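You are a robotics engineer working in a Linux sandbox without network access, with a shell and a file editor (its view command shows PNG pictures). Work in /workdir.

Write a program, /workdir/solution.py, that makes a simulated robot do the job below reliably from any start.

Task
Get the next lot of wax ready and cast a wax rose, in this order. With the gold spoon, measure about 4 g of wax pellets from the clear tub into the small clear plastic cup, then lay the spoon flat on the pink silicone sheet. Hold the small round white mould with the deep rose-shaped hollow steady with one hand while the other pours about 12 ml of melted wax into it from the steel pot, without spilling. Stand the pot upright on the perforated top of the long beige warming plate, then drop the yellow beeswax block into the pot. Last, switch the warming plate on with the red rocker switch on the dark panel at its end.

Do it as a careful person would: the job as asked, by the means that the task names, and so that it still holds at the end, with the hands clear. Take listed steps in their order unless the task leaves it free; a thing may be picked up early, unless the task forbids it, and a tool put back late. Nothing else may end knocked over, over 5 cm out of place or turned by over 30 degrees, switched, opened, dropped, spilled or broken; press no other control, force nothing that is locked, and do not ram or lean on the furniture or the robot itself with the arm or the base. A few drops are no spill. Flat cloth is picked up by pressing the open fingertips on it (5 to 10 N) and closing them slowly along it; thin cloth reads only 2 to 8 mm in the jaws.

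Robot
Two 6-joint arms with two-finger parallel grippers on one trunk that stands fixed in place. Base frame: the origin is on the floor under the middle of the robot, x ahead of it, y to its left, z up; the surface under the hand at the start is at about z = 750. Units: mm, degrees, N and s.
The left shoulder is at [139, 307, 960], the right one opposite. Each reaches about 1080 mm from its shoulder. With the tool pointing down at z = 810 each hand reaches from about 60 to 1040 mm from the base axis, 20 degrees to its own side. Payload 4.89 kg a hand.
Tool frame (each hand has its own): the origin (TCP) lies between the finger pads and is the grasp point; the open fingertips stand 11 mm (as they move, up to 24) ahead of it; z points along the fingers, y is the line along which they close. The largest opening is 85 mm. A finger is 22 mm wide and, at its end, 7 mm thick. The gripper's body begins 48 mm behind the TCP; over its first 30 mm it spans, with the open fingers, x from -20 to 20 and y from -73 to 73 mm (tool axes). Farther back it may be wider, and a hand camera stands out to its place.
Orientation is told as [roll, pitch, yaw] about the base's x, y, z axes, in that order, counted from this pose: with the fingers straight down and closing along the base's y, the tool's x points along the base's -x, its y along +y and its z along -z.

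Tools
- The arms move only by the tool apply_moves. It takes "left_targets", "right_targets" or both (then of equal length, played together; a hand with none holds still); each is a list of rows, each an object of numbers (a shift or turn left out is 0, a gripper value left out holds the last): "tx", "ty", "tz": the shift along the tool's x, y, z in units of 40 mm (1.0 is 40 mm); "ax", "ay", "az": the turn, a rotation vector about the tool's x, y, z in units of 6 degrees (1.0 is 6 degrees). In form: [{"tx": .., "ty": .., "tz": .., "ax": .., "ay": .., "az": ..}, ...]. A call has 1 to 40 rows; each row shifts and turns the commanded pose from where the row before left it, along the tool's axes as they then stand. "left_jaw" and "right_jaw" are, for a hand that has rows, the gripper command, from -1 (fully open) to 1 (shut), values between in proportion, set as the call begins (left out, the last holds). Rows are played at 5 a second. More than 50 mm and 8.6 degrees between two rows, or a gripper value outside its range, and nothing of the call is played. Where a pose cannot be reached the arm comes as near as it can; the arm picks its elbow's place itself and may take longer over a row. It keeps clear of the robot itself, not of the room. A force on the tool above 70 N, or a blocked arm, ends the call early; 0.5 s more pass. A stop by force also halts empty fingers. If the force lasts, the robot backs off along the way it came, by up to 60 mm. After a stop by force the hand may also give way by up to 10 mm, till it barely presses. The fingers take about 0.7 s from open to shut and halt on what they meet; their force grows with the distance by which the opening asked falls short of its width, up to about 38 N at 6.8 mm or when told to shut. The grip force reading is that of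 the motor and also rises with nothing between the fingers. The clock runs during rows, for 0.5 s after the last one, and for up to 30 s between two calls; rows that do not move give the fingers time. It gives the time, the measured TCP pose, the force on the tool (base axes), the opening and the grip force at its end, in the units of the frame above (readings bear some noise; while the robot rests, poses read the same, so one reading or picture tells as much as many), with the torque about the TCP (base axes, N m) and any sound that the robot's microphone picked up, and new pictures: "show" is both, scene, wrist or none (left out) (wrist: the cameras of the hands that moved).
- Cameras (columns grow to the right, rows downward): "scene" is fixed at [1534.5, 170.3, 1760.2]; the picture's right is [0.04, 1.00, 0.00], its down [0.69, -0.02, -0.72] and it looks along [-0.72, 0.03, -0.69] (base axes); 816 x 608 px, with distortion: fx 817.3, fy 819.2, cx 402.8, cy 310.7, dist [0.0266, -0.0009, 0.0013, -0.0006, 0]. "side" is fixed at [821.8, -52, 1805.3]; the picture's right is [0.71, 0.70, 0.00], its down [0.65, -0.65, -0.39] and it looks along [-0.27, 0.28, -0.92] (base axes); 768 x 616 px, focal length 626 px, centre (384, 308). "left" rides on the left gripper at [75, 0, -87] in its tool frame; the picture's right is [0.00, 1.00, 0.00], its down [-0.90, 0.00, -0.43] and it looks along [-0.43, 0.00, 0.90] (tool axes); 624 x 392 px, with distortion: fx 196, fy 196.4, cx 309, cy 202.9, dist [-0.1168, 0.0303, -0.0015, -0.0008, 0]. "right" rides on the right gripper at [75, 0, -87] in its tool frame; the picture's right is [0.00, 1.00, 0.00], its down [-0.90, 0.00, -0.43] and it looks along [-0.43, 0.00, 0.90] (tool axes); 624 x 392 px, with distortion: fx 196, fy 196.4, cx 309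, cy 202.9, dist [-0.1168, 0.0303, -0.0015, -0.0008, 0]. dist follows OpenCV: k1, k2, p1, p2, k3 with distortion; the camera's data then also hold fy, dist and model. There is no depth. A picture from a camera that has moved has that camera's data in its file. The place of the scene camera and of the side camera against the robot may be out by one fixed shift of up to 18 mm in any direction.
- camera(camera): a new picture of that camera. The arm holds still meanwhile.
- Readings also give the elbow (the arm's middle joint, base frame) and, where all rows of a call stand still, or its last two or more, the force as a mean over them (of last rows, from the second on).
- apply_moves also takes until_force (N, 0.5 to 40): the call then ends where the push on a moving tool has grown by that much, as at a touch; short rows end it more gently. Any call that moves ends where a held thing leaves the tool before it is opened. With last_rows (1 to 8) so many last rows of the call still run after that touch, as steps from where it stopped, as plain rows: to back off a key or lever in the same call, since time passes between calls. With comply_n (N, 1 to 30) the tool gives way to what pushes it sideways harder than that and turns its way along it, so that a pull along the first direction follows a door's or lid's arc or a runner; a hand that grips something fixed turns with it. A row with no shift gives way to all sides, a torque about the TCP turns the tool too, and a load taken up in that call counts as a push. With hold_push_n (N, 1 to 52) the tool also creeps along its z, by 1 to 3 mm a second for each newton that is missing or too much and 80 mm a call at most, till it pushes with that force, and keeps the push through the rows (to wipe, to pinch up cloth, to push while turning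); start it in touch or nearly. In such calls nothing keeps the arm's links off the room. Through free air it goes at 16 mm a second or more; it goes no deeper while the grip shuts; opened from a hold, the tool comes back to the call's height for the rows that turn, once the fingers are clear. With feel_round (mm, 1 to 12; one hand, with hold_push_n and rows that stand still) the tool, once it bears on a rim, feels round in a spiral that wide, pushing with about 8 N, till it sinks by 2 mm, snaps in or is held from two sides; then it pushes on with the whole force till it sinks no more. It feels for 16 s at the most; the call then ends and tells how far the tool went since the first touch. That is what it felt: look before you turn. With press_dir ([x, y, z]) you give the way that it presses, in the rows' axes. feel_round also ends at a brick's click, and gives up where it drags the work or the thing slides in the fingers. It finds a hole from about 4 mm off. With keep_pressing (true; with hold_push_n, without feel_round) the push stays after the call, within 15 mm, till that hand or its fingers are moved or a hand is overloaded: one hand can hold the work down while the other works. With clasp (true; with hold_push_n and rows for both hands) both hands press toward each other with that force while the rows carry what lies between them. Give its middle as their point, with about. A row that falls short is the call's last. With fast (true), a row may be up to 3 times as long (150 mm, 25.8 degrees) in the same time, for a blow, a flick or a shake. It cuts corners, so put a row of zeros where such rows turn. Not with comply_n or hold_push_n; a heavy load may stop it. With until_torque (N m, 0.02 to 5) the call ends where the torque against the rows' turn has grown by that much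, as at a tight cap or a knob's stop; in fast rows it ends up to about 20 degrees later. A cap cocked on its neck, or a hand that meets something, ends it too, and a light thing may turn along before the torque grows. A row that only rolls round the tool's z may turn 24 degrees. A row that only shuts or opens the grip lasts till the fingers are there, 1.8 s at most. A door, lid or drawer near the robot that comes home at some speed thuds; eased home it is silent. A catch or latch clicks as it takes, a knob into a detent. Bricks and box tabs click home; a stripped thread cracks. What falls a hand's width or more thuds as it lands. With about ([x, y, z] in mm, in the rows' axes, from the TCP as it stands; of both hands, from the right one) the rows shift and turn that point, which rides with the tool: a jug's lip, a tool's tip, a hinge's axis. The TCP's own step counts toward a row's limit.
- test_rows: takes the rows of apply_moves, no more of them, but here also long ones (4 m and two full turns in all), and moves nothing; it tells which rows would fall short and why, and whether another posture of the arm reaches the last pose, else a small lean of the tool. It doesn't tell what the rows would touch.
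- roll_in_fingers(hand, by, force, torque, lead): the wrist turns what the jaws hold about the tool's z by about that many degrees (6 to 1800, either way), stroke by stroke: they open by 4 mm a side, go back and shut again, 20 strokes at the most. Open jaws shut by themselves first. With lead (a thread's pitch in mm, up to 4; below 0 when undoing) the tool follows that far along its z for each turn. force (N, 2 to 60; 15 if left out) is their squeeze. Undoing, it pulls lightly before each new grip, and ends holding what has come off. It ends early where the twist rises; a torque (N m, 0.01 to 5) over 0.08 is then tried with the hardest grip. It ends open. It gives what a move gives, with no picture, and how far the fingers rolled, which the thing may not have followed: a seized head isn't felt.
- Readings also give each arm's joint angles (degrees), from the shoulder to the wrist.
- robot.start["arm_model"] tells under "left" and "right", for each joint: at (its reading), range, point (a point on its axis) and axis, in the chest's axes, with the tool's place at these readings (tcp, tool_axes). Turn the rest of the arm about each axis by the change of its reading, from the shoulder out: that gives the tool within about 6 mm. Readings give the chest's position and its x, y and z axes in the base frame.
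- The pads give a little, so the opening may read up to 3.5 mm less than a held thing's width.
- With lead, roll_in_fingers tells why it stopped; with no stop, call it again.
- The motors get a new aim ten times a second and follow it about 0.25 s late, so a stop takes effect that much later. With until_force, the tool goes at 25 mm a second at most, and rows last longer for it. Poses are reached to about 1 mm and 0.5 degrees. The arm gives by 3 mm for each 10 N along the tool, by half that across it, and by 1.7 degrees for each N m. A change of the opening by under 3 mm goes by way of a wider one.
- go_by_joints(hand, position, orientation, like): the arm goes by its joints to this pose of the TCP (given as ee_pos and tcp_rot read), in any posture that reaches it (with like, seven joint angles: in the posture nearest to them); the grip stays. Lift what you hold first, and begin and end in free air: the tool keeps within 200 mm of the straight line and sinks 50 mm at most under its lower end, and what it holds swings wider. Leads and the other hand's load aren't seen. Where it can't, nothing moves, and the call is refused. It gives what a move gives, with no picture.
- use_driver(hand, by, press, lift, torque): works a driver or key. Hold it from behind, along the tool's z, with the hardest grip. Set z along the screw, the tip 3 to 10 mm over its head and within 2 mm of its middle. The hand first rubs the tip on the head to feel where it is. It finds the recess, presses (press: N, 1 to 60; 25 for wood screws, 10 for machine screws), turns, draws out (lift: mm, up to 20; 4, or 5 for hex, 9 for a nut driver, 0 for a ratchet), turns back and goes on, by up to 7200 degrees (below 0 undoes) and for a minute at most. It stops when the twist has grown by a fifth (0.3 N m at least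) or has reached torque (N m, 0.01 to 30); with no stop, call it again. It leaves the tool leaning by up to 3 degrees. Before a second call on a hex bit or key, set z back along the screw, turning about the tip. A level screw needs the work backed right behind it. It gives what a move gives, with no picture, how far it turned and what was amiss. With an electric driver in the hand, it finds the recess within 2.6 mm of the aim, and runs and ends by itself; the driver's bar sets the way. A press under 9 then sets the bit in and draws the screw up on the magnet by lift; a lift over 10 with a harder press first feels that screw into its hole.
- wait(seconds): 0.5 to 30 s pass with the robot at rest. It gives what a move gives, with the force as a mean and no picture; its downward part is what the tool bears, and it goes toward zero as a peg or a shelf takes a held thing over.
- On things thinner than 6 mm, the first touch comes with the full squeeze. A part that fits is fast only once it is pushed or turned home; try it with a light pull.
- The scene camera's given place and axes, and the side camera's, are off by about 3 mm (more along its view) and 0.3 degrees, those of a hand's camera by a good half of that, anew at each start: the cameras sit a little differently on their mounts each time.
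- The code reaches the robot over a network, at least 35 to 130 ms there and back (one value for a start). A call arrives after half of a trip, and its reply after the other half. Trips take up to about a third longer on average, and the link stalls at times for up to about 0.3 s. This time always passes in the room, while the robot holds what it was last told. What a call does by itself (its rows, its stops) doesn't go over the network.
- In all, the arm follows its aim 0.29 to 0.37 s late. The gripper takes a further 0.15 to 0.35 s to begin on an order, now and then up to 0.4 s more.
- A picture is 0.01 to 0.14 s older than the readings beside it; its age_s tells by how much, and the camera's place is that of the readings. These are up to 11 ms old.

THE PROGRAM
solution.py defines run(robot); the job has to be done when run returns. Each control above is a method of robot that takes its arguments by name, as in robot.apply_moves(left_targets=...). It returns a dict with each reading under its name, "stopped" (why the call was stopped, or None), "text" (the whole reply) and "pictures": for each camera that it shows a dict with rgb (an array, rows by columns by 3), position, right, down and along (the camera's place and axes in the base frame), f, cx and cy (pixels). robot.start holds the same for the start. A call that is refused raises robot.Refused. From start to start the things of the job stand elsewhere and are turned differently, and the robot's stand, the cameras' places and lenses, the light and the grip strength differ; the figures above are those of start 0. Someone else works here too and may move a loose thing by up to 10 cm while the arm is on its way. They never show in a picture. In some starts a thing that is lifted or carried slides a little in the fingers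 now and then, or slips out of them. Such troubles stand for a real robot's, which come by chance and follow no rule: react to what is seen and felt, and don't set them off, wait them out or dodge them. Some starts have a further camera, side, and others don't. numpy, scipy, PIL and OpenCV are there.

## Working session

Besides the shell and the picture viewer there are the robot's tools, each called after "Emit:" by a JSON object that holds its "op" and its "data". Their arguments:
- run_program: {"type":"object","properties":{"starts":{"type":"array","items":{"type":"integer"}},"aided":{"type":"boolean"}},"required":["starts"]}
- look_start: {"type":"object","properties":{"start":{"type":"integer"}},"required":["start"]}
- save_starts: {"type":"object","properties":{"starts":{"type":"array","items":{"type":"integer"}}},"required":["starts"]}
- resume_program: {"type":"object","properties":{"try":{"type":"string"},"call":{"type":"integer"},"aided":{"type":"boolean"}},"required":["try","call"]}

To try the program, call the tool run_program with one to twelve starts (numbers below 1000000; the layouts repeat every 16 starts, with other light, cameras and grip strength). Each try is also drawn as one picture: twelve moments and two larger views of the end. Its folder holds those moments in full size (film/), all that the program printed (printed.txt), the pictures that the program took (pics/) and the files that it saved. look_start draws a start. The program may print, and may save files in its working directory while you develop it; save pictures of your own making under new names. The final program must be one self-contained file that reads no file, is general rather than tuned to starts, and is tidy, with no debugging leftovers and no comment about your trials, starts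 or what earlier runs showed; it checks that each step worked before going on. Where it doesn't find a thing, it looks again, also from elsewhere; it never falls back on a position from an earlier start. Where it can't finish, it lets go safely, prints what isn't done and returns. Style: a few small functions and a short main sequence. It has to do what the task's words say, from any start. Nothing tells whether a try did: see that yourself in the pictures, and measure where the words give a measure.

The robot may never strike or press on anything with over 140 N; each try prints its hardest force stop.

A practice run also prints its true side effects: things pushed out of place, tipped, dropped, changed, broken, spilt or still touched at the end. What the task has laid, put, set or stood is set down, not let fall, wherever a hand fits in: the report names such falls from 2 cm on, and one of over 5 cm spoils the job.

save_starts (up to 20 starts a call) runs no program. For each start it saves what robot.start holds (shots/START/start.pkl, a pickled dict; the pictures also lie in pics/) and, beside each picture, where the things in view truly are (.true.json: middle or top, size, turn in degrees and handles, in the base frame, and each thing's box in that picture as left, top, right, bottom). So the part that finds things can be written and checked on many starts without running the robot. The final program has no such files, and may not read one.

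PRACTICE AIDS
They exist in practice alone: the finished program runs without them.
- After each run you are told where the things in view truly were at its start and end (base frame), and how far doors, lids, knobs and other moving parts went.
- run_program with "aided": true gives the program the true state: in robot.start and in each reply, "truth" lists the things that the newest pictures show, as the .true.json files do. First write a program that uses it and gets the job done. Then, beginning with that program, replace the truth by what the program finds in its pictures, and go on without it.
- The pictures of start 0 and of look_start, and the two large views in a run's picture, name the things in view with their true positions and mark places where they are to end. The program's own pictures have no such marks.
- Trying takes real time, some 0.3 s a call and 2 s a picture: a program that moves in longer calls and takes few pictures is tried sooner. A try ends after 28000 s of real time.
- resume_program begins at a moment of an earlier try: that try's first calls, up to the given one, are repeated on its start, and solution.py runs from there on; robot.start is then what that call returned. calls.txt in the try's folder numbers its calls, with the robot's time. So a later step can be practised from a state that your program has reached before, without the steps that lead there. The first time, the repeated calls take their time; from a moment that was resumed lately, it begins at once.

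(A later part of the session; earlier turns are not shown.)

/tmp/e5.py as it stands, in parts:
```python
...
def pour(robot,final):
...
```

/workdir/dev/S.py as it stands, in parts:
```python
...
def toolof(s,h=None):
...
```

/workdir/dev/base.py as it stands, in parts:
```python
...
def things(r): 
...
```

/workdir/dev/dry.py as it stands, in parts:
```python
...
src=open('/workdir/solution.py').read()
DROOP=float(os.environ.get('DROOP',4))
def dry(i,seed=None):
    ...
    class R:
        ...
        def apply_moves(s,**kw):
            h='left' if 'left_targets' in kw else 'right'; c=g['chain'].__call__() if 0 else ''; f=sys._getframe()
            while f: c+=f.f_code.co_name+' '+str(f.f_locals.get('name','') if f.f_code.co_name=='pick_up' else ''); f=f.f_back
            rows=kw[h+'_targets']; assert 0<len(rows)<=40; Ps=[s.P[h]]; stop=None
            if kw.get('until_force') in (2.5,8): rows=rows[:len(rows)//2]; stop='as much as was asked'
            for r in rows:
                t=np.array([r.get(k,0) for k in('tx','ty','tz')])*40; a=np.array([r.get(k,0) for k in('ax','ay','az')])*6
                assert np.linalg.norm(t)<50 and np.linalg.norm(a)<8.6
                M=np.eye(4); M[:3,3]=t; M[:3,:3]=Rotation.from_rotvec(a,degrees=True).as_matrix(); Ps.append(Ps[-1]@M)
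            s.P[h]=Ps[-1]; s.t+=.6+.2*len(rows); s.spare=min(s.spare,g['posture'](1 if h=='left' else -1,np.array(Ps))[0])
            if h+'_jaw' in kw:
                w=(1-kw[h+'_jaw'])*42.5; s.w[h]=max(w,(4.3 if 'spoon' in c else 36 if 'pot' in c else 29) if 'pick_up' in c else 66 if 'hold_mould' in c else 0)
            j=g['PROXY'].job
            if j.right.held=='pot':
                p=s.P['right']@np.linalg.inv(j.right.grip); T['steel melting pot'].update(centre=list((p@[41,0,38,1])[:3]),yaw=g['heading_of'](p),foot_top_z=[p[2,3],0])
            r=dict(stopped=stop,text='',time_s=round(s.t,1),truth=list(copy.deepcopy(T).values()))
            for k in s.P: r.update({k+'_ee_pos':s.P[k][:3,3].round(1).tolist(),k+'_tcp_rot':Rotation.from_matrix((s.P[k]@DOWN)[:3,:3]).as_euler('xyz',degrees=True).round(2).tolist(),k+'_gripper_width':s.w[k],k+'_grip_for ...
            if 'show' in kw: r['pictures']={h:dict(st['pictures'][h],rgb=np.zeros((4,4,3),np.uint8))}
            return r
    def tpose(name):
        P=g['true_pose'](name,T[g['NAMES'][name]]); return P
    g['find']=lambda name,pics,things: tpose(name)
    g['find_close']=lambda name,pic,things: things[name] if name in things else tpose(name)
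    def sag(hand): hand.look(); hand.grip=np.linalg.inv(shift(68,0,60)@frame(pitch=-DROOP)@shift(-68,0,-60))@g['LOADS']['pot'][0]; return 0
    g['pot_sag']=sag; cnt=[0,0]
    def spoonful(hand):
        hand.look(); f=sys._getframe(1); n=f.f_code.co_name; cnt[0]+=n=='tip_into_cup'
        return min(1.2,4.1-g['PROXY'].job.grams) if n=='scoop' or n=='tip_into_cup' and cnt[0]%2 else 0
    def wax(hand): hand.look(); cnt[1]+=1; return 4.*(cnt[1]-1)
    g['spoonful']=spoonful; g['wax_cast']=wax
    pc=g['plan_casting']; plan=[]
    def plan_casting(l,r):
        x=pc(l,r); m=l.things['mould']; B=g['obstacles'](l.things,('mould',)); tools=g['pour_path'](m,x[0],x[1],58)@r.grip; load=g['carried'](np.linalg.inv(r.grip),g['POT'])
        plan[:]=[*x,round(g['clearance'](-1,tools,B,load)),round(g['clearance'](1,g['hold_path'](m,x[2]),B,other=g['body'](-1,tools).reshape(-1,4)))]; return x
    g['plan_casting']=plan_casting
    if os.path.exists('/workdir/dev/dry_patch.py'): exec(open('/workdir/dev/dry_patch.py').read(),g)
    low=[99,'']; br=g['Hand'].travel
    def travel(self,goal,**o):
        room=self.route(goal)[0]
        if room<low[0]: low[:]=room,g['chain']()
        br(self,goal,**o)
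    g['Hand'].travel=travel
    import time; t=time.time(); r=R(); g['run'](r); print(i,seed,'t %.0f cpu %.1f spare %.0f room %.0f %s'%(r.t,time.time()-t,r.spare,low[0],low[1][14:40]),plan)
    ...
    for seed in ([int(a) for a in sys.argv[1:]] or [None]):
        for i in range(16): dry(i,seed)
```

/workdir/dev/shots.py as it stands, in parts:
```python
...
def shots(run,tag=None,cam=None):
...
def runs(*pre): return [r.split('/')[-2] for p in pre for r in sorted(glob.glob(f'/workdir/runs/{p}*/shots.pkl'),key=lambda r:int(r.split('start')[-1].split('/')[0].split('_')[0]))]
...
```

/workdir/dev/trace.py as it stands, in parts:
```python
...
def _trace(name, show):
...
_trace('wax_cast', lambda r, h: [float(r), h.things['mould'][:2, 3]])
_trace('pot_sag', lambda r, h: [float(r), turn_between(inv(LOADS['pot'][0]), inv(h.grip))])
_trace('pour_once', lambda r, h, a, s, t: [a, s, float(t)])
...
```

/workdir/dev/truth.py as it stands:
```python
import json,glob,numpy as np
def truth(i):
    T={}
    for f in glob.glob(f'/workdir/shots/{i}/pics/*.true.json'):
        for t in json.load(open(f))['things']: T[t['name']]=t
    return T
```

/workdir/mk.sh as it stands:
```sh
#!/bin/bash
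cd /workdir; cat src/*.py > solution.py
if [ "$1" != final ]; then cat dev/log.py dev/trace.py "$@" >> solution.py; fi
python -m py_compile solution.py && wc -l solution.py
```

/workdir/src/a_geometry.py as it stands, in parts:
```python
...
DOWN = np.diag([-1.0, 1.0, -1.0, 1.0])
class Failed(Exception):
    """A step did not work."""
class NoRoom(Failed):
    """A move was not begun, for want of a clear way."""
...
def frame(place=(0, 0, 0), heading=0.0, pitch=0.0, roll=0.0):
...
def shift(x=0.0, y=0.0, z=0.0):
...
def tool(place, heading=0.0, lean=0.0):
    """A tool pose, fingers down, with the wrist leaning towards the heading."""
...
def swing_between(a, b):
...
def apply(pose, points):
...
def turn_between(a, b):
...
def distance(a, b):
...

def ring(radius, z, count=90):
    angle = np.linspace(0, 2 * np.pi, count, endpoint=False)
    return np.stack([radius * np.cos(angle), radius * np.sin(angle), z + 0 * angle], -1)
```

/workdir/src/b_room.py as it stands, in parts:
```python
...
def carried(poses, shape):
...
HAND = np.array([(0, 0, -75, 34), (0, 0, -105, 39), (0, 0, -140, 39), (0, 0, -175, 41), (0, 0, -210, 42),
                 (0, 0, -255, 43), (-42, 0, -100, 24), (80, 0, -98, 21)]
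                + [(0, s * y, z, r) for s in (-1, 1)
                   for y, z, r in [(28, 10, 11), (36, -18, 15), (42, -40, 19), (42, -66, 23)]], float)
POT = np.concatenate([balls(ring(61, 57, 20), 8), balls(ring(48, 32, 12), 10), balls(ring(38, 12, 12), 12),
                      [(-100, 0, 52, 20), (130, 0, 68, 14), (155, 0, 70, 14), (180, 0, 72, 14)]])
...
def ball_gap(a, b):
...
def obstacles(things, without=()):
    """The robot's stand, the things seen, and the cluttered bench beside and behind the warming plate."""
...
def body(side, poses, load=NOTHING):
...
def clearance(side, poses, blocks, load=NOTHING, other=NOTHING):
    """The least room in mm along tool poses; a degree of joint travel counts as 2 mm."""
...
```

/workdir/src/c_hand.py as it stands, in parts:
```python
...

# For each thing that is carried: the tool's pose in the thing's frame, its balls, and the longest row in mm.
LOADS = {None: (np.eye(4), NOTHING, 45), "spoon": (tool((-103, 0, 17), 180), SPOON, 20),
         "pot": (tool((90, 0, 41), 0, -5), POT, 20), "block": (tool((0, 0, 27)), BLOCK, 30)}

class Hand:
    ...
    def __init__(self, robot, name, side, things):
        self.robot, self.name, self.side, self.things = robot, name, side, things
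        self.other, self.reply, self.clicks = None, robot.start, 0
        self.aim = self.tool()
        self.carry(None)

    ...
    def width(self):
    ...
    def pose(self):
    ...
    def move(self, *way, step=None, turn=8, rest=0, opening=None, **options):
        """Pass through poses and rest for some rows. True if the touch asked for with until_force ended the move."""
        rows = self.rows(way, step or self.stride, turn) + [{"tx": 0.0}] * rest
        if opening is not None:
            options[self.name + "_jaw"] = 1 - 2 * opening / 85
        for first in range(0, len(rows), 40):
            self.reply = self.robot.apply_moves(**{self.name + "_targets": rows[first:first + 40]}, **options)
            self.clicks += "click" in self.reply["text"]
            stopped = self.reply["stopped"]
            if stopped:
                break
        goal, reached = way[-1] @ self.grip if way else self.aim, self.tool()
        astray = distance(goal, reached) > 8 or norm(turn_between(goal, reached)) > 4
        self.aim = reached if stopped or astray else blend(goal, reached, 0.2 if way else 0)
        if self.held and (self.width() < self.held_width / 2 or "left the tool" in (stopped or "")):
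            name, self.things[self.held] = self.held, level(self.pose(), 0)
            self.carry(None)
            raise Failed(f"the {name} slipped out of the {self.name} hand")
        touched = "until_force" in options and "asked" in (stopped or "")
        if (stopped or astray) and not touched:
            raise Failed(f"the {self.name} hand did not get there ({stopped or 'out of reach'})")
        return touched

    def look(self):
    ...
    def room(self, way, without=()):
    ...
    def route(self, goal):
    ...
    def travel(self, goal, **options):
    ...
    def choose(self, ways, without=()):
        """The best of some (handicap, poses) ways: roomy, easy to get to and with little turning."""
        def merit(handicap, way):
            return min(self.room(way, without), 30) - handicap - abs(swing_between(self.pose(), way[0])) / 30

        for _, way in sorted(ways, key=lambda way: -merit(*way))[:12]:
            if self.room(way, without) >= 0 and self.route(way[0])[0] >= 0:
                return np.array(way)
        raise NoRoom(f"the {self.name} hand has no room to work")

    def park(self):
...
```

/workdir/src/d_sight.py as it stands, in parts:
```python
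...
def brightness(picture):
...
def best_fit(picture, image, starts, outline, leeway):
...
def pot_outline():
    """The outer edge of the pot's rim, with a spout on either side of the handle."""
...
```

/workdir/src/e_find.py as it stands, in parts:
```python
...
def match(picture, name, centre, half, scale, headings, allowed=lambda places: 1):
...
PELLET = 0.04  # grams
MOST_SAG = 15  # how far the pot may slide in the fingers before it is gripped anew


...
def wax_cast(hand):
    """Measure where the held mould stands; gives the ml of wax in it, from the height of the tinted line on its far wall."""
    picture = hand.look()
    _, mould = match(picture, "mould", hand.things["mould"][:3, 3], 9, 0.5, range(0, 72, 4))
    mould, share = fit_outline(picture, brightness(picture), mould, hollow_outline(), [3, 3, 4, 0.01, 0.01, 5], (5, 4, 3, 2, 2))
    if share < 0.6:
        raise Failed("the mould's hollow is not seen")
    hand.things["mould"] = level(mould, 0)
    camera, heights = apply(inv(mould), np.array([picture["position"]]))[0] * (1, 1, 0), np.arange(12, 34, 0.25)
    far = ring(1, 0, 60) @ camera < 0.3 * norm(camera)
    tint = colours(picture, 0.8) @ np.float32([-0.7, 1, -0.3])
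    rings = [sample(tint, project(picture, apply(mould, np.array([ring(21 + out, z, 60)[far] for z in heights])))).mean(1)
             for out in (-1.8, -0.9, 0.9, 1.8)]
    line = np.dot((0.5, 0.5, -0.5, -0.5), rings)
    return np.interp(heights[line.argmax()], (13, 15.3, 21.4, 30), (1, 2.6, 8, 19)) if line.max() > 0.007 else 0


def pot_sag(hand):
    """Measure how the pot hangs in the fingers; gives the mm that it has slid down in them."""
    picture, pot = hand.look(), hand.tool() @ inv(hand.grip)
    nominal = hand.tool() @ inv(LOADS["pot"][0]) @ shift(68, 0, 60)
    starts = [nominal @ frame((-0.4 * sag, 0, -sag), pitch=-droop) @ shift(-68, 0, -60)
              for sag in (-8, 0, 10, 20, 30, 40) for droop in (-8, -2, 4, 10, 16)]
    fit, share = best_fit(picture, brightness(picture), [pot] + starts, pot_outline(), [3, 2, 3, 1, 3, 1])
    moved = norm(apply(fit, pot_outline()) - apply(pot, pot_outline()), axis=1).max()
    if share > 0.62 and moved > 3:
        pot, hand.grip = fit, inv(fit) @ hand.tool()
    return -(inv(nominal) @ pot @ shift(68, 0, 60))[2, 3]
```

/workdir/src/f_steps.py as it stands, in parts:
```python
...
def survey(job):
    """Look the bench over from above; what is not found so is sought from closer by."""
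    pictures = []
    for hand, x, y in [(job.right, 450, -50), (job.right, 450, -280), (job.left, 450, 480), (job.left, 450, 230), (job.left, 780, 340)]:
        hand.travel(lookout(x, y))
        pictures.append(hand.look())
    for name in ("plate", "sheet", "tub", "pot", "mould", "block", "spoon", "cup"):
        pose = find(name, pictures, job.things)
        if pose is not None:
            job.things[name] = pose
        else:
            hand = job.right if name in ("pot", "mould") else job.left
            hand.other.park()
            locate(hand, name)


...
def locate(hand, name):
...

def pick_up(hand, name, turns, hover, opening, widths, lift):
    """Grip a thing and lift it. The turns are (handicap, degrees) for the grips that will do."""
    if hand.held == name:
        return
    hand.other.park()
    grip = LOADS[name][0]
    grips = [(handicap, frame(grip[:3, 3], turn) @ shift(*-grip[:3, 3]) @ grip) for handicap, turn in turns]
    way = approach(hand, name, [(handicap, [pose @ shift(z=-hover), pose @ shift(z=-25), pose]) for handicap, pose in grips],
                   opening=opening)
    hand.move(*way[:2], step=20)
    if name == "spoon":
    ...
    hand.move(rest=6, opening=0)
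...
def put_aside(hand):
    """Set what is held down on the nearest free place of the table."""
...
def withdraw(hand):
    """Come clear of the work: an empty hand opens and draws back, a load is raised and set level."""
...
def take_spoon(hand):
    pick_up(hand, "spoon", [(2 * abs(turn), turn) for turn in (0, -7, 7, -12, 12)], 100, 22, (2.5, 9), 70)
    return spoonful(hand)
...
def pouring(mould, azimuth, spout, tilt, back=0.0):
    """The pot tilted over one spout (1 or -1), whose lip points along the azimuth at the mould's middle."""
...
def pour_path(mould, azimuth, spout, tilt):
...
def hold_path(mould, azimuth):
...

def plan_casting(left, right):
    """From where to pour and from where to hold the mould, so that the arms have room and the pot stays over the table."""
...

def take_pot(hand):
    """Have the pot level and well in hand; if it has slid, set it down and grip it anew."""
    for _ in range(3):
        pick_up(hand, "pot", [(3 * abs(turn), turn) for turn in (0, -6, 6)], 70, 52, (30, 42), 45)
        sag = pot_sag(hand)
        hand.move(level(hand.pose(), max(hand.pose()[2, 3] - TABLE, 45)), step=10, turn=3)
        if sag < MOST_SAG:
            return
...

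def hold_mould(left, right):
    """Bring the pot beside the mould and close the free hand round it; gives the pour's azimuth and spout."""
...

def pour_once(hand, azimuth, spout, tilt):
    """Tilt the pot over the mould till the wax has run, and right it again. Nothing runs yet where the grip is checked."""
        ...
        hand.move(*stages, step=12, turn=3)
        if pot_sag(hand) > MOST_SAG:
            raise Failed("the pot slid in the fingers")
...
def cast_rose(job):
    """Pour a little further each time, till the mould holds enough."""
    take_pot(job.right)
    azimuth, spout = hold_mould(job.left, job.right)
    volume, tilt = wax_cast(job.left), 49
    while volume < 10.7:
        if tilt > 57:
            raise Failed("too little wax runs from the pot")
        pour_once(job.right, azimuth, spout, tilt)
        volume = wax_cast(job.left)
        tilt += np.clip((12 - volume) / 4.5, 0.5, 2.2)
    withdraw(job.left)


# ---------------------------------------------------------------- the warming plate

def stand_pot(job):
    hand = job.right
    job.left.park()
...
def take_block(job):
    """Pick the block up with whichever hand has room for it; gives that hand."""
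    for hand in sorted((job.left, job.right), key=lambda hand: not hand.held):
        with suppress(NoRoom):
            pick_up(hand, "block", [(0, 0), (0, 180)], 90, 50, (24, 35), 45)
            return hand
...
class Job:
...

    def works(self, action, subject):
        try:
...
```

View /tmp/m.png

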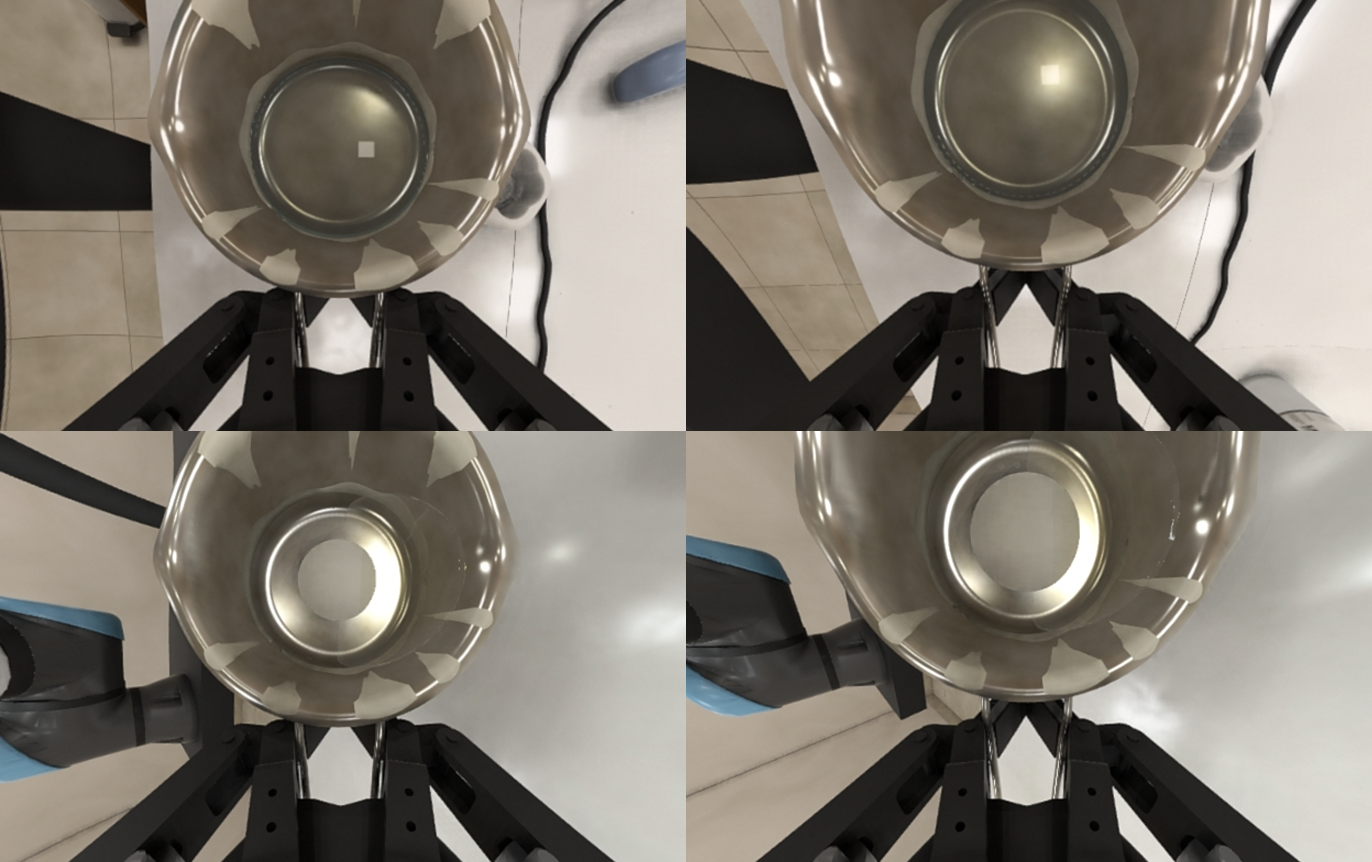

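```bash
cd /workdir; cat > /tmp/a.py <<'E'
import sys; sys.path.insert(0,'/workdir')
from dev.D import *
import time
G=tool((71,0,39),0,22)
for r in runs('014'):
    L=[s for s in shots(r,tag='true_pot') if s['extra']['v']=='F'][1:]
    out=[];sh=[]
    for s in L:
        p=s['pic']; nominal=toolof(s)@inv(G)@shift(100,0,64)
        starts=[nominal@frame((0,0,z),pitch=-d)@shift(-100,0,-64) for z in (0,) for d in (-7,-4,-1)]
        fit,share=best_fit(p,brightness(p),starts,pot_outline(),[3,2,3,3,3,2])
        g=inv(fit)@toolof(s); e=Rotation.from_matrix((g@DOWN)[:3,:3]).as_euler('xyz',degrees=True); out.append(np.r_[g[:3,3],e]); sh.append(share)
    if out: out=np.array(out); print(r[4:],out.mean(0),'sd',out.std(0),np.round(np.array(sh)*100).astype(int))
E
python /tmp/a.py
```

```text
start32 [72.5  0.1 34.5 -0.2 16.   0. ] sd [0.2 0.4 0.2 0.2 0.3 0.1] [90 85 89 83 91 85 91 86 91]
start35 [72.5 -0.2 36.2  0.2 16.9  0.6] sd [0.2 0.3 0.1 0.1 0.2 0.4] [95 84 96 78 96 82 94 80 93]
start37 [73.9 -1.2 36.  -0.2 15.7 -0.2] sd [0.1 0.3 0.4 0.1 0.4 0.2] [92 80 92 82 91 80 93 77 93]
start38 [73.3  1.2 38.   0.6 16.2  0.3] sd [0.3 0.3 0.6 0.6 0.2 0.2] [95 75 96 75 98 73 98 74 97]
start39 [72.6 -0.7 34.7  0.6 15.7 -0.3] sd [0.3 0.6 0.5 0.5 0.5 0.3] [94 80 93 79 93 79 92 77 92]
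start42 [76.4 -1.9 35.5 -0.4 16.3  0.1] sd [0.2 0.8 0.5 0.4 0.4 0.2] [94 85 94 83 94 85 93 81 92]
start43 [74.6  0.2 39.  -0.8 16.4 -0.2] sd [0.1 0.4 0.4 0.2 0.3 0.4] [91 81 91 81 91 79 91 74 91]
start46 [72.3  0.9 35.4  0.2 18.1 -0.4] sd [0.3 0.5 0.4 0.2 0.4 0.1] [94 72 95 71 95 75 95 73 96]
start51 [71.1 -0.1 40.4  0.  16.3 -0. ] sd [0.2 0.2 0.2 0.1 0.2 0.1] [90 84 90 85 90 86 91 87 92]
```

```bash
cd /workdir; for d in runs/010* runs/011* runs/012* runs/013*; do echo -n "${d:5} "; grep -E ">> (wax_cast|pour_once|pour_wax|pour)" $d/log.txt | awk '{if($2=="wax_cast")printf "%.1f ",$3; else printf "[%.1f] ",$5}' | cut -c1-150; echo; done | grep -v "^$"
```

```text
010_start0 
010_start1 
010_start14 
010_start2 
010_start3 
010_start9 
011_start10 
011_start11 
011_start12 
011_start13 
011_start15 
011_start17 
011_start18 
011_start4 
011_start5 
011_start6 
011_start7 
011_start8 
012_start11 
012_start17 
012_start4 
012_start6 
013_start12 0.0 [49.0] 0.0 [51.2] 0.0 [53.4] 9.1 [54.0] 14.5 
013_start32 0.0 0.0 [49.0] 0.0 [51.2] 0.0 [53.4] 0.0 [55.6] 0.0 0.0 [49.0] 0.0 [51.2] 0.0 [53.4] 0.0 [55.6] 0.0 0.0 [49.0] 0.0 [51.2] 0.0 [53.4] 0.0 [55.6] 0.0 0.
013_start33 0.0 [49.0] 0.0 [51.2] 2.6 [53.3] 11.3 
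013_start34 0.0 [49.0] 0.0 [51.2] 0.0 [53.4] 9.7 [53.9] 14.2 
013_start35 0.0 [49.0] 0.0 [51.2] 0.0 [53.4] 12.3 
013_start37 0.0 [49.0] 0.0 [51.2] 13.2 
013_start38 0.0 [49.0] 0.0 [51.2] 0.0 [53.4] 13.2 
013_start39 0.0 [49.0] 0.0 [51.2] 3.9 [53.0] 10.7 [53.5] 13.2 
013_start40 0.0 [49.0] 0.0 [51.2] 5.9 [52.6] 9.7 [53.1] 11.3 
013_start41 0.0 [49.0] 0.0 [51.2] 0.0 [53.4] 13.9 
013_start42 0.0 [49.0] 0.0 [51.2] 0.0 [53.4] 0.0 [55.6] 5.4 5.4 [49.0] 5.2 [50.5] 5.7 [51.9] 5.2 [53.4] 5.4 [54.9] 5.4 [56.4] 5.2 5.4 [49.0] 5.4 [50.5] 5.4 [51.9]
013_start43 0.0 [49.0] 0.0 [51.2] 0.0 [53.4] 0.0 [55.6] 0.0 0.0 [49.0] 0.0 [51.2] 0.0 [53.4] 0.0 [55.6] 0.0 0.0 [49.0] 0.0 [51.2] 0.0 [53.4] 0.0 
```

```bash
cd /workdir; cat > /tmp/a.py <<'E'
import sys,re; sys.path.insert(0,'/workdir')
from dev.D import *
for r in runs('013'):
    if r[-2:] in('32','42','43','37'): continue
    S=shots(r,tag='pour_once/pot_sag'); g={s['n']:s['grip'] for s in S}
    lines=open(f'/workdir/runs/{r}/log.txt').read().split('\n'); out=[]; grip=None
    for l in lines:
        m=re.match(r'(\d+) (\S+) \S*pour_once r (\d+) (\[.*?\]) (\[.*?\])',l)
        if m and int(m[3])>25:
            n=int(m[1]); later=[k for k in g if k>n]; grip=g[min(later)] if later else g[max(g)]
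            ro,p,y=eval(m[5]); P=frame(eval(m[4]),y,p,ro)@DOWN@inv(grip); out.append('[%.1f]'%np.degrees(np.arccos(P[2,2])))
        if l.startswith('>> wax_cast'): out.append(l.split()[2])
    print(r,' '.join(out))
E
python /tmp/a.py
```

```text
013_start12 0.0 [48.9] 0.0 [51.2] 0.0 [53.4] 9.09 [54.0] 14.52
013_start33 0.0 [48.7] 0.0 [51.2] 2.57 [53.1] 11.33
013_start34 0.0 [48.9] 0.0 [51.3] 0.0 [53.3] 9.73 [53.9] 14.2
013_start35 0.0 [48.8] 0.0 [51.2] 0.0 [53.6] 12.28
013_start38 0.0 [49.0] 0.0 [51.2] 0.0 [53.4] 13.24
013_start39 0.0 [48.9] 0.0 [50.9] 3.88 [53.2] 10.69 [53.8] 13.24
013_start40 0.0 [48.9] 0.0 [51.1] 5.88 [52.5] 9.73 [53.0] 11.33
013_start41 0.0 [48.9] 0.0 [51.2] 0.0 [53.4] 13.88
```

```bash
cd /workdir; for d in runs/013*; do echo -n "${d:14} "; awk '/>> spoonful/{gsub(/[\[\],]/,""); last=sprintf("%.0f@%.0f",$3,$7); if(tag~/scoop\/spoonful/) s=s" "last} /^[0-9]/{tag=$3} />> tip_into_cup/{s=s" ="$4";"} END{print s}' $d/log.txt | sed 's/ 0@[-0-9]*//g'; done
```

```text
12  30@-2 =1.21; 29@0 =2.39; 22@-9 =3.28; 32@-18 32@-18 31@-18 31@-18 20@-23 =4.16;
32  31@-6 =1.26; 16@-4 =1.92; 19@-6 =2.72; 15@-13 =3.26; 2@-17 9@-15 =3.65; 6@-25 =3.86;
33  32@-1 31@-1 =1.27; 33@-0 =2.6; 26@-0 =3.66;
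34  35@-6 =1.38; 30@-4 =2.59; 27@-4 =3.53; 4@-4 25@-4 25@-4 25@-4 25@-2 25@-1 25@-1 20@-2 9@-1 =3.87;
35  29@-10 =1.11; 2@-10 27@-10 =2.23; 23@-10 =3.19; 13@-16 =3.78;
37  31@1 =0.79; 11@1 30@1 =2.02; 24@-11 =2.98; 17@-9 =3.65; 20@-15 19@-15 17@-15 =4.5;
38  31@-3 =1.28; 16@-7 =1.99; 15@-12 =2.66; 8@-16 =2.74; 6@-21 14@-21 =3.31; 9@-25 =3.67;
39  33@-2 =1.34; 31@-7 =2.56; 23@-13 =3.52; 25@-16 25@-16 23@-16 22@-16 21@-16 7@-23 =3.82;
40  32@0 =1.31; 25@1 =2.31; 26@-0 =3.29; 2@-0 17@0 =3.92;
41  1@-1 32@-1 =1.19; 3@-2 26@-2 =2.04; 5@-5 26@-8 =3.08; 2@-8 20@-8 =3.79;
42  34@-0 =1.29; 2@-7 32@-7 =2.57; 16@-15 =3.24; 18@-19 =3.96;
43  31@-8 =1.3; 30@-9 =2.51; 1@-15 24@-15 =3.46; 10@-17 =3.85;
```

```bash
cd /workdir; grep -rih "spil" runs/*/printed.txt runs/*/calls.txt | sort | uniq -c | head; cat runs/014_start32/printed.txt | head; python - <<'E'
import sys; sys.path.insert(0,'/workdir/dev')
from truth import truth
T=truth(0)
for k in ('small weighing cup','white rose mould','tub of wax pellets','gold wax spoon'): print(T[k])
E
```

```text
{'name': 'small weighing cup', 'centre': [530.0, 136.0, 773.0], 'size': [52.0, 52.0, 45.0], 'yaw': -88.0, 'tilt': 0, 'foot_top_z': [750.0, 795.0], 'box': [107, 156, 143, 180]}
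{'name': 'white rose mould', 'centre': [623.0, -62.0, 768.0], 'size': [66.0, 66.0, 36.0], 'yaw': 1.0, 'tilt': 0, 'foot_top_z': [750.0, 786.0], 'box': [51, 189, 93, 216]}
{'name': 'tub of wax pellets', 'centre': [455.0, 546.0, 785.0], 'size': [100.0, 98.0, 70.0], 'yaw': 37.0, 'tilt': 0, 'foot_top_z': [750.0, 820.0], 'box': [270, 98, 329, 158]}
{'name': 'gold wax spoon', 'centre': [354.0, 311.0, 753.0], 'size': [150.0, 21.0, 10.0], 'yaw': 86.0, 'tilt': 2, 'foot_top_z': [745.0, 761.0], 'box': [147, 66, 223, 85]}
```

```bash
cd /workdir; python - <<'E'
import re
def sub(f,a,b):
    s=open(f).read(); assert s.count(a)==1,(f,a,s.count(a)); open(f,'w').write(s.replace(a,b))
c,e,f='src/c_hand.py','src/e_find.py','src/f_steps.py'
sub(c,'''LOADS = {None''','''# The pot is gripped so deep that the fingertips curl round under its two handle wires and prop its wall.
LOADS = {None''')
sub(c,'tool((90, 0, 41), 0, -5)','tool((71, 0, 39), 0, 22)')
sub(c,'self.other, self.reply, self.clicks = None, robot.start, 0','self.other, self.reply, self.clicks, self.missed = None, robot.start, 0, []')
sub(c,'''        if (stopped or astray) and not touched:
''','''        if (stopped or astray) and not touched:
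            self.missed.append(reached)
''')
sub(c,'''        """The best of some (handicap, poses) ways: roomy, easy to get to and with little turning."""
        def merit(handicap, way):
            return min(self.room(way, without), 30) - handicap - abs(swing_between(self.pose(), way[0])) / 30
''','''        """The best of some (handicap, poses) ways: roomy, with little turning, and unlike those that went wrong."""
        def merit(handicap, way):
            handicap += sum(40 for miss in self.missed if any(alike(miss, pose @ self.grip) for pose in way))
            return min(self.room(way, without), 30) - handicap - abs(swing_between(self.pose(), way[0])) / 30
''')
sub('src/a_geometry.py','''def ring(''','''def alike(a, b):
    return distance(a, b) < 50 and norm(turn_between(a, b)) < 12


def ring(''')
s=open(e).read(); i=s.index('def pot_sag'); s=s[:i]+'''def pot_seated(hand):
    """Measure how the pot hangs in the fingers. False if it is not seen there or has slid out of its seat."""
    picture, pot, pivot = hand.look(), hand.tool() @ inv(hand.grip), shift(85, 0, 63)
    seat = hand.tool() @ inv(LOADS["pot"][0]) @ pivot @ frame(pitch=5) @ inv(pivot)
    slid = [seat @ pivot @ frame((-0.4 * sag, 0, -sag), 0, -droop, roll) @ inv(pivot)
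            for sag in (0, 10, 20, 30) for droop in (0, 7, 14) for roll in (-8, 0, 8)]
    for starts in ([pot, seat], slid):
        fit, share = best_fit(picture, brightness(picture), starts, pot_outline(), [3, 2, 3, 3, 3, 2])
        if share > 0.6:
            break
    else:
        return False
    if rim_gap(fit, pot) > 2.5:
        hand.grip = inv(fit) @ hand.tool()
    return rim_gap(fit, seat) < 25


def rim_gap(a, b):
    return norm(apply(a, pot_outline()) - apply(b, pot_outline()), axis=1).max()
'''; s=s.replace('MOST_SAG = 15  # how far the pot may slide in the fingers before it is gripped anew\n',''); open(e,'w').write(s)
sub(f,'''def pick_up(hand, name, turns, hover, opening, widths, lift):
    """Grip a thing and lift it. The turns are (handicap, degrees) for the grips that will do."""''','''def pick_up(hand, name, variants, hover, opening, widths, lift):
    """Grip a thing and lift it. The variants are (handicap, turn, lean) for the grips that will do."""''')
sub(f,'''frame(grip[:3, 3], turn) @ shift(*-grip[:3, 3]) @ grip) for handicap, turn in turns]''','''frame(grip[:3, 3], turn, lean) @ shift(*-grip[:3, 3]) @ grip) for handicap, turn, lean in variants]''')
sub(f,'[(2 * abs(turn), turn) for turn in (0, -7, 7, -12, 12)]','[(2 * abs(turn), turn, 0) for turn in (0, -7, 7, -12, 12)]')
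sub(f,'''        pick_up(hand, "pot", [(3 * abs(turn), turn) for turn in (0, -6, 6)], 70, 52, (30, 42), 45)
        sag = pot_sag(hand)
''','''        pick_up(hand, "pot", [(3 * abs(turn), turn, 0) for turn in (0, -6, 6)], 90, 56, (29, 40), 45)
        seated = pot_seated(hand)
''')
sub(f,'if sag < MOST_SAG:','if seated:')
sub(f,'if pot_sag(hand) > MOST_SAG:','if not pot_seated(hand):')
sub(f,'''    pot_sag(hand)
''','''    pot_seated(hand)
''')
sub(f,'''    volume, tilt = wax_cast(job.left), 49
    while volume < 10.7:
        if tilt > 57:
            raise Failed("too little wax runs from the pot")
        pour_once(job.right, azimuth, spout, tilt)
        volume = wax_cast(job.left)
        tilt += np.clip((12 - volume) / 4.5, 0.5, 2.2)
''','''    volume = wax_cast(job.left)
    tilt = 49.5 + volume / 5
    while volume < 10.7:
        if tilt > 58:
            raise Failed("too little wax runs from the pot")
        pour_once(job.right, azimuth, spout, tilt)
        before, volume = volume, wax_cast(job.left)
        tilt += np.clip((11.5 - volume) / 5 - (volume - before) / 25, 0.1 if volume > before + 1 else 0.4, 1.5)
''')
sub(f,'''pick_up(hand, "block", [(0, 0), (0, 180)], 90''','''pick_up(hand, "block", [(abs(lean), turn, lean) for turn in (0, 180) for lean in (0, -10, 10, -20, 20)], 90''')
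sub('dev/trace.py',"_trace('pot_sag', lambda r, h: [float(r), turn_between(inv(LOADS['pot'][0]), inv(h.grip))])","_trace('pot_seated', lambda r, h: [r, h.grip[:3,3], turn_between(inv(LOADS['pot'][0]), inv(h.grip))])")
sub('dev/dry.py',"@g['LOADS']['pot'][0]; return 0","@g['LOADS']['pot'][0]; return True")
sub('dev/dry.py',"g['pot_sag']=sag","g['pot_seated']=sag")
sub('dev/dry.py',"'DROOP',4","'DROOP',-5.5")
sub('dev/dry.py',"r=dict(stopped=stop,text=''","r=dict(stopped=stop,text='click' if kw.get('until_force')==8 else ''")
E
./mk.sh; timeout 560 python dev/dry.py 2>&1 | cut -c1-160
```

```text
1091 solution.py
0 None t 366 cpu 2.9 spare 9 room 30 survey [40, 1, 85, 26, 22]
1 None t 385 cpu 5.0 spare 11 room 29 drop_block/approach [110, -1, 65, 16, 9]
2 None t 366 cpu 3.2 spare 10 room 30 survey [40, 1, 85, 35, 11]
3 None t 372 cpu 4.2 spare 9 room 19 stand_pot [20, 1, 65, 32, 22]
4 None t 384 cpu 5.5 spare 14 room 22 stand_pot [20, 1, 65, 24, 22]
cast_rose: there is no room to pour
cast_rose: there is no room to pour
cast_rose: there is no room to pour
cast_rose: there is no room to pour
cast_rose: there is no room to pour
Not done: pour 12 ml of wax into the mould; stand the pot on the plate; drop the block into the pot; switch the plate on
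5 None t 215 cpu 6.6 spare 16 room 30 survey []
6 None t 393 cpu 5.7 spare 9 room 19 stand_pot [20, 1, 65, 61, 21]
7 None t 389 cpu 6.7 spare 9 room 19 stand_pot [20, 1, 65, 21, 24]
8 None t 378 cpu 6.2 spare 8 room 16 stand_pot [20, 1, 65, 67, 24]
9 None t 372 cpu 7.6 spare 8 room 16 stand_pot [30, 1, 60, 21, 13]
10 None t 359 cpu 5.4 spare 15 room 21 stand_pot [20, 1, 65, 29, 20]
11 None t 365 cpu 7.4 spare 9 room 19 stand_pot [50, -1, 20, 18, 13]
12 None t 355 cpu 3.3 spare 16 room 30 survey [20, 1, 65, 42, 24]
13 None t 379 cpu 6.5 spare 14 room 30 survey [20, 1, 65, 54, 24]
14 None t 390 cpu 11.2 spare 3 room 4 stand_pot/park [250, -1, 220, 7, 8]
15 None t 348 cpu 3.0 spare 16 room 30 survey [20, 1, 65, 54, 24]
```

```bash
cd /workdir; cat > dev/map.py <<'E'
import sys; sys.path.insert(0,'/workdir')
from dev.D import *
def plan(mould,things,grip,side,asides=(-15,0,15,30,45,60)):
    blocks=obstacles(things,('mould',)); load=carried(inv(grip),POT); best=(-99,)
    for spout,az in itertools.product((1,-1),range(0,360,10)):
        way=pour_path(mould,az,spout,56); tools=way@grip; over=max(things['plate'][0,3]-410-way[0,0,3],0)
        room=clearance(side,tools,blocks,load)
        for aside in asides if room>max(0,best[0]) else ():
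            hold=hold_path(mould,az+spout*aside)
            least=min(room,clearance(-side,hold,blocks,other=body(side,tools).reshape(-1,4)),ball_gap(carried(hold[-1],HAND),carried(tools,load).reshape(-1,4))+15)
            best=max(best,(round(least),az,spout,aside,round(over)))
    return best
if __name__=='__main__':
  for lean,side in eval(sys.argv[1]):
    grip=tool((73+(lean-16.5)*.45,0,36.5+(lean-16.5)*.3),0,lean); print('lean',lean,'side',side)
    for x in (340,400,480,560,620):
        print(x,' '.join('%4d'%max(plan(frame((x,y,750)),{'plate':frame((777,247,859))},grip,side)[0],-9) for y in (-400,-320,-250,-160,-60,40)))
E
python dev/map.py "[(16.5,-1),(22,-1),(16.5,1)]" > /tmp/o1 & python dev/map.py "[(28,-1),(33,-1)]" > /tmp/o2; wait; cat /tmp/o1 /tmp/o2; python - <<'E'
import sys; sys.path.insert(0,'/workdir/dev')
from truth import truth
print([(i,truth(i)['white rose mould']['centre'][:2],truth(i)['warming plate top']['top'][0]) for i in range(16)])
E
```

```text
lean 16.5 side -1
340    2   -8   -8   13   22   22
400    2    5   13   20   22   22
480   22   22   22   22   22   22
560   20   22   22   22   22   22
620   -2   15   10   19   22   15
lean 22 side -1
340    3    3    3   15   24   27
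400   15   15   15   27   27   27
480   27   27   27   27   27   27
560   20   27   27   27   27   27
620   -2   15   10   23   22   18
lean 16.5 side 1
340   -9    7   15   15   22   22
400   22   22   22   22   22   22
480   22   22   22   22   22   22
560    5   17   22   22   22   22
620   -9    3   13   18   22   22
lean 28 side -1
340   18    7    6   20   28   28
400   19   18   27   30   30   30
480   30   30   30   30   30   30
560   20   30   30   30   30   30
620   -2   15   10   23   22   19
lean 33 side -1
340   20   18   18   24   31   31
400   31   31   31   31   31   31
480   31   31   31   31   31   31
560   20   31   31   31   30   31
620   -6   15   10   23   22   19
[(0, [623.0, -62.0], 777.0), (1, [627.0, -298.0], 777.0), (2, [579.0, -167.0], 727.0), (3, [450.0, -280.0], 777.0), (4, [429.0, -312.0], 776.0), (5, [364.0, -251.0], 777.0), (6, [614.0, -264.0], 777.0), (7, [418.0, -266.0], 777.0), (8, [582.0, -318.0], 827.0), (9, [407.0, -284.0], 826.0), (10, [434.0, -336.0], 727.0), (11, [458.0, -205.0], 777.0), (12, [474.0, -329.0], 777.0), (13, [514.0, -343.0], 776.0), (14, [673.0, -76.0], 827.0), (15, [521.0, -325.0], 776.0)]
```

```bash
cd /workdir; python - <<'E'
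def sub(f,a,b):
    s=open(f).read(); assert s.count(a)==1,(f,a,s.count(a)); open(f,'w').write(s.replace(a,b))
c,e,f='src/c_hand.py','src/e_find.py','src/f_steps.py'
s=open(f).read(); i=s.index('def plan_casting'); j=s.index('def take_pot')
s=s[:i]+'''def casting_plans(pourer, grip):
    """Ways to cast, as (room, azimuth, spout, azimuth of the holding hand); first the roomiest, with the pot over the table."""
    things, side = pourer.things, pourer.side
    blocks, load, plans = obstacles(things, ("mould", "pot")), carried(inv(grip), POT), []
    for spout, azimuth in itertools.product((1, -1), range(0, 360, 10)):
        way = pour_path(things["mould"], azimuth, spout, 57)
        tools, overhang = way @ grip, max(things["plate"][0, 3] - 410 - way[0, 0, 3], 0)
        room = clearance(side, tools, blocks, load)
        for aside in (-15, 0, 15, 30, 45, 60) if room > 0 else ():
            hold = hold_path(things["mould"], azimuth + spout * aside)
            least = min(room, clearance(-side, hold, blocks, other=body(side, tools).reshape(-1, 4)),
                        ball_gap(carried(hold[-1], HAND), carried(tools, load).reshape(-1, 4)) + 15)
            plans.append((least / (1 + overhang / 50), azimuth, spout, azimuth + spout * aside))
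    return sorted((plan for plan in plans if plan[0] > 0), reverse=True)


def plan_casting(pourer):
    for _, azimuth, spout, hold_azimuth in casting_plans(pourer, pourer.grip)[:40]:
        if pourer.route(pouring(pourer.things["mould"], azimuth, spout, 0, 70))[0] >= 0:
            return azimuth, spout, hold_azimuth
    put_aside(pourer)
    raise NoRoom(f"the {pourer.name} hand has no room to pour")


def choose_pourer(job):
    """The hand that has the pot, or else the one with more room to take it and to pour."""
    def room(hand):
        plans = casting_plans(hand, POT_SEAT) or [(-100,)]
        return min(plans[0][0], clearance(hand.side, [job.things["pot"] @ POT_GRIP], obstacles(job.things, ("pot",))))

    return job.holding("pot") or max((job.left, job.right), key=room)


'''+s[j:]
i=s.index('def hold_mould'); j=s.index('def pour_once')
s=s[:i]+'''def hold_mould(holder, pourer):
    """Bring the pot beside the mould and close the free hand round it; gives the pour's azimuth and spout."""
    for _ in range(4):
        holder.park()
        expected = holder.things["mould"]
        azimuth, spout, hold_azimuth = plan_casting(pourer)
        pourer.travel(pouring(expected, azimuth, spout, 0, 70), turn=5)
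        holder.travel(hold_path(expected, hold_azimuth)[0], opening=85)
        locate(holder, "mould")
        way = hold_path(holder.things["mould"], hold_azimuth)
        if distance(way[0], holder.pose()) < 15:
            holder.move(way[1], step=15)
            if holder.move(way[2], step=10, until_force=4):
                raise Failed(f"the {holder.name} hand met something on its way to the mould")
            holder.move(rest=7, opening=60)
            if holder.width() < 61.5:
                raise Failed(f"the {holder.name} hand missed the mould")
            return azimuth, spout
    raise Failed("the mould does not stay put")


'''+s[j:]
open(f,'w').write(s)
sub(f,'''    take_pot(job.right)
    azimuth, spout = hold_mould(job.left, job.right)
    volume = wax_cast(job.left)
''','''    pourer = choose_pourer(job)
    holder = pourer.other
    take_pot(pourer)
    azimuth, spout = hold_mould(holder, pourer)
    volume = wax_cast(holder)
''')
sub(f,'pour_once(job.right,','pour_once(pourer,')
sub(f,'volume, wax_cast(job.left)','volume, wax_cast(holder)')
sub(f,'''    withdraw(job.left)
''','''    withdraw(holder)
''')
sub(f,'''    hand = job.right
    job.left.park()
    take_pot(hand)
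''','''    hand = job.holding("pot") or job.left
    hand.other.park()
    take_pot(hand)
''')
sub(f,'''    for hand in sorted((job.left, job.right), key=lambda hand: not hand.held):
        with suppress''','''    for hand in (job.holding("block") or job.left, job.right):
        with suppress''')
sub(f,'''    def works(self''','''    def holding(self, name):
        return next((hand for hand in (self.left, self.right) if hand.held == name), None)

    def works(self''')
sub(c,'''# The pot is gripped so deep that the fingertips curl round under its two handle wires and prop its wall.
''','')
sub(c,'''# For each thing that is carried''','''# The pot's two handle wires are taken so deep that the fingertips curl round under them; that tips it a little into its seat.
POT_GRIP, POT_SEAT = tool((71, 0, 39), 0, 22), tool((73, 0, 36.5), 0, 16.5)

# For each thing that is carried''')
sub(c,'(tool((71, 0, 39), 0, 22), POT','(POT_GRIP, POT')
sub(e,'''    picture, pot, pivot = hand.look(), hand.tool() @ inv(hand.grip), shift(85, 0, 63)
    seat = hand.tool() @ inv(LOADS["pot"][0]) @ pivot @ frame(pitch=5) @ inv(pivot)
''','''    picture = hand.look()
    pot, seat, pivot = hand.tool() @ inv(hand.grip), hand.tool() @ inv(POT_SEAT), shift(70, 0, 61)
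''')
d='dev/dry.py'
s=open(d).read(); i=s.index("    def plan_casting(l,r):"); j=s.index("    g['plan_casting']=plan_casting")
s=s[:i]+'''    def plan_casting(r):
        l=r.other; x=pc(r); m=l.things['mould']; B=g['obstacles'](l.things,('mould',)); tools=g['pour_path'](m,x[0],x[1],57)@r.grip; load=g['carried'](np.linalg.inv(r.grip),g['POT'])
        plan[:]=[r.name,*x,round(g['clearance'](r.side,tools,B,load)),round(g['clearance'](l.side,g['hold_path'](m,x[2]),B,other=g['body'](r.side,tools).reshape(-1,4)))]; return x
'''+s[j:]
s=s.replace("""            if j.right.held=='pot':
                p=s.P['right']@np.linalg.inv(j.right.grip);""","""            if j.holding('pot'):
                p=s.P[j.holding('pot').name]@np.linalg.inv(j.holding('pot').grip);""")
i=s.index("    def sag(hand)"); j=s.index("    g['pot_seated']")
s=s[:i]+"    def sag(hand): hand.look(); hand.grip=g['POT_SEAT']; return True\n"+s[j:]
s=s.replace("for i in range(16): dry(i,seed)","for i in eval(os.environ.get('L','range(16)')): dry(i,seed)")
open(d,'w').write(s)
E
./mk.sh; cat > dry.sh <<'E'
(L="range(0,16,2)" timeout 560 python dev/dry.py "$@" > /tmp/d1 2>&1 &  L="range(1,16,2)" timeout 560 python dev/dry.py "$@" > /tmp/d2 2>&1; wait; cat /tmp/d1 /tmp/d2 | uniq | cut -c1-150)
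E
bash dry.sh
```

```text
1112 solution.py
0 None t 375 cpu 4.5 spare 9 room 30 switch_on/approach ['left', 340, -1, 295, 26, 23]
2 None t 347 cpu 4.0 spare 10 room 22 drop_block/take_block/pick ['left', 350, -1, 290, 43, 24]
4 None t 392 cpu 4.9 spare 12 room 30 survey ['left', 190, 1, 250, 25, 24]
6 None t 393 cpu 5.0 spare 10 room 19 stand_pot ['right', 20, 1, 65, 63, 21]
drop_block: neither hand has room at the block
Not done: drop the block into the pot; switch the plate on
8 None t 336 cpu 7.3 spare 13 room 26 cast_rose/hold_mould ['left', 20, -1, -25, 26, 23]
10 None t 346 cpu 3.9 spare 11 room 22 drop_block/take_block/pick ['left', 190, 1, 250, 24, 29]
12 None t 361 cpu 5.4 spare 12 room 28 cast_rose/hold_mould ['left', 180, 1, 240, 53, 24]
cast_rose: the left hand has no room to work
Not done: pour 12 ml of wax into the mould; stand the pot on the plate; drop the block into the pot; switch the plate on
14 None t 219 cpu 7.4 spare 15 room 30 measure_pellets/scoop/appr []
1 None t 367 cpu 5.3 spare 11 room 25 cast_rose/hold_mould ['left', 250, 1, 280, 16, 12]
3 None t 380 cpu 5.8 spare 13 room 30 switch_on/approach ['left', 190, 1, 250, 32, 26]
5 None t 347 cpu 7.2 spare 7 room 14 drop_block/take_block/pick ['left', 320, -1, 275, 32, 23]
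7 None t 400 cpu 7.2 spare 7 room 27 stand_pot ['left', 190, 1, 250, 29, 14]
9 None t 370 cpu 5.1 spare 7 room 30 switch_on/approach ['left', 190, 1, 250, 26, 11]
11 None t 370 cpu 9.5 spare 10 room 29 drop_block/approach ['left', 190, 1, 250, 43, 20]
13 None t 379 cpu 5.5 spare 14 room 29 drop_block/approach ['left', 190, 1, 235, 32, 23]
15 None t 357 cpu 5.0 spare 13 room 28 cast_rose/hold_mould ['left', 190, 1, 235, 34, 23]
```

```bash
cd /workdir; grep -v ">> spoonful" /tmp/dry/start8/log.txt | tail -22 | cut -c1-170 | head -9; python - <<'E'
import sys; sys.path.insert(0,'/workdir/dev')
from truth import truth
for i in (8,2,14): print({k[:12]:(v.get('centre',v.get('top'))[:2],v['yaw']) for k,v in truth(i).items() if any(w in k for w in ('block','pot','rose','cup','tub','top'))})
E
```

```text
141 322.0 attempt/works/stand_pot l 1 [756.5, 228.1, 925.5] [0.0, 16.5, -165.0] F [0, 0, 0] w 36 0 ['']
142 323.4 attempt/works/stand_pot/set_down l 4 [756.5, 228.1, 907.5] [0.0, 16.5, -165.0] F [0, 0, 0] w 36 0 ['']
143 326.2 attempt/works/stand_pot/set_down l 22 [756.5, 228.1, 891.5] [0.0, 16.5, -165.0] F [0, 0, 0] w 36 0 ['']
144 327.8 attempt/works/stand_pot/set_down/let_go l 5 [756.5, 228.1, 891.5] [0.0, 16.5, -165.0] F [0, 0, 0] w 52.0 0 ['']
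145 329.6 attempt/works/stand_pot/set_down/let_go l 6 [734.5, 222.2, 968.2] [0.0, 16.5, -165.0] F [0, 0, 0] w 52.0 0 ['']
146 330.4 attempt/works/stand_pot/locate/search/look l 1 [734.5, 222.2, 968.2] [0.0, 16.5, -165.0] F [0, 0, 0] w 52.0 0 ['']
>> FAILED the left hand has no room to work
147 335.6 attempt/works/drop_block/take_block/pick_up/park/travel/travel l 23 [480.0, 420.0, 1080.0] [-0.0, -0.0, 0.0] F [0, 0, 0] w 52.0 0 ['']
>> FAILED the right hand has no room to work
{'tub of wax p': ([668.0, 461.0], -10.0), 'small weighi': ([500.0, 334.0], -112.0), 'steel meltin': ([550.0, -90.0], -90.0), 'white rose m': ([582.0, -318.0], 9.0), 'warming plat': ([827.0, 247.0], -90.0), 'yellow beesw': ([602.0, 217.0], -84.0)}
{'tub of wax p': ([468.0, 388.0], -161.0), 'small weighi': ([353.0, 162.0], 35.0), 'steel meltin': ([379.0, -126.0], 98.0), 'white rose m': ([579.0, -167.0], -179.0), 'warming plat': ([727.0, 247.0], -90.0), 'yellow beesw': ([308.0, 317.0], 10.0)}
{'tub of wax p': ([473.0, 437.0], -160.0), 'small weighi': ([652.0, 90.0], -159.0), 'steel meltin': ([479.0, -221.0], -80.0), 'white rose m': ([673.0, -76.0], 9.0), 'warming plat': ([827.0, 247.0], -90.0), 'yellow beesw': ([451.0, 90.0], 68.0)}
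```

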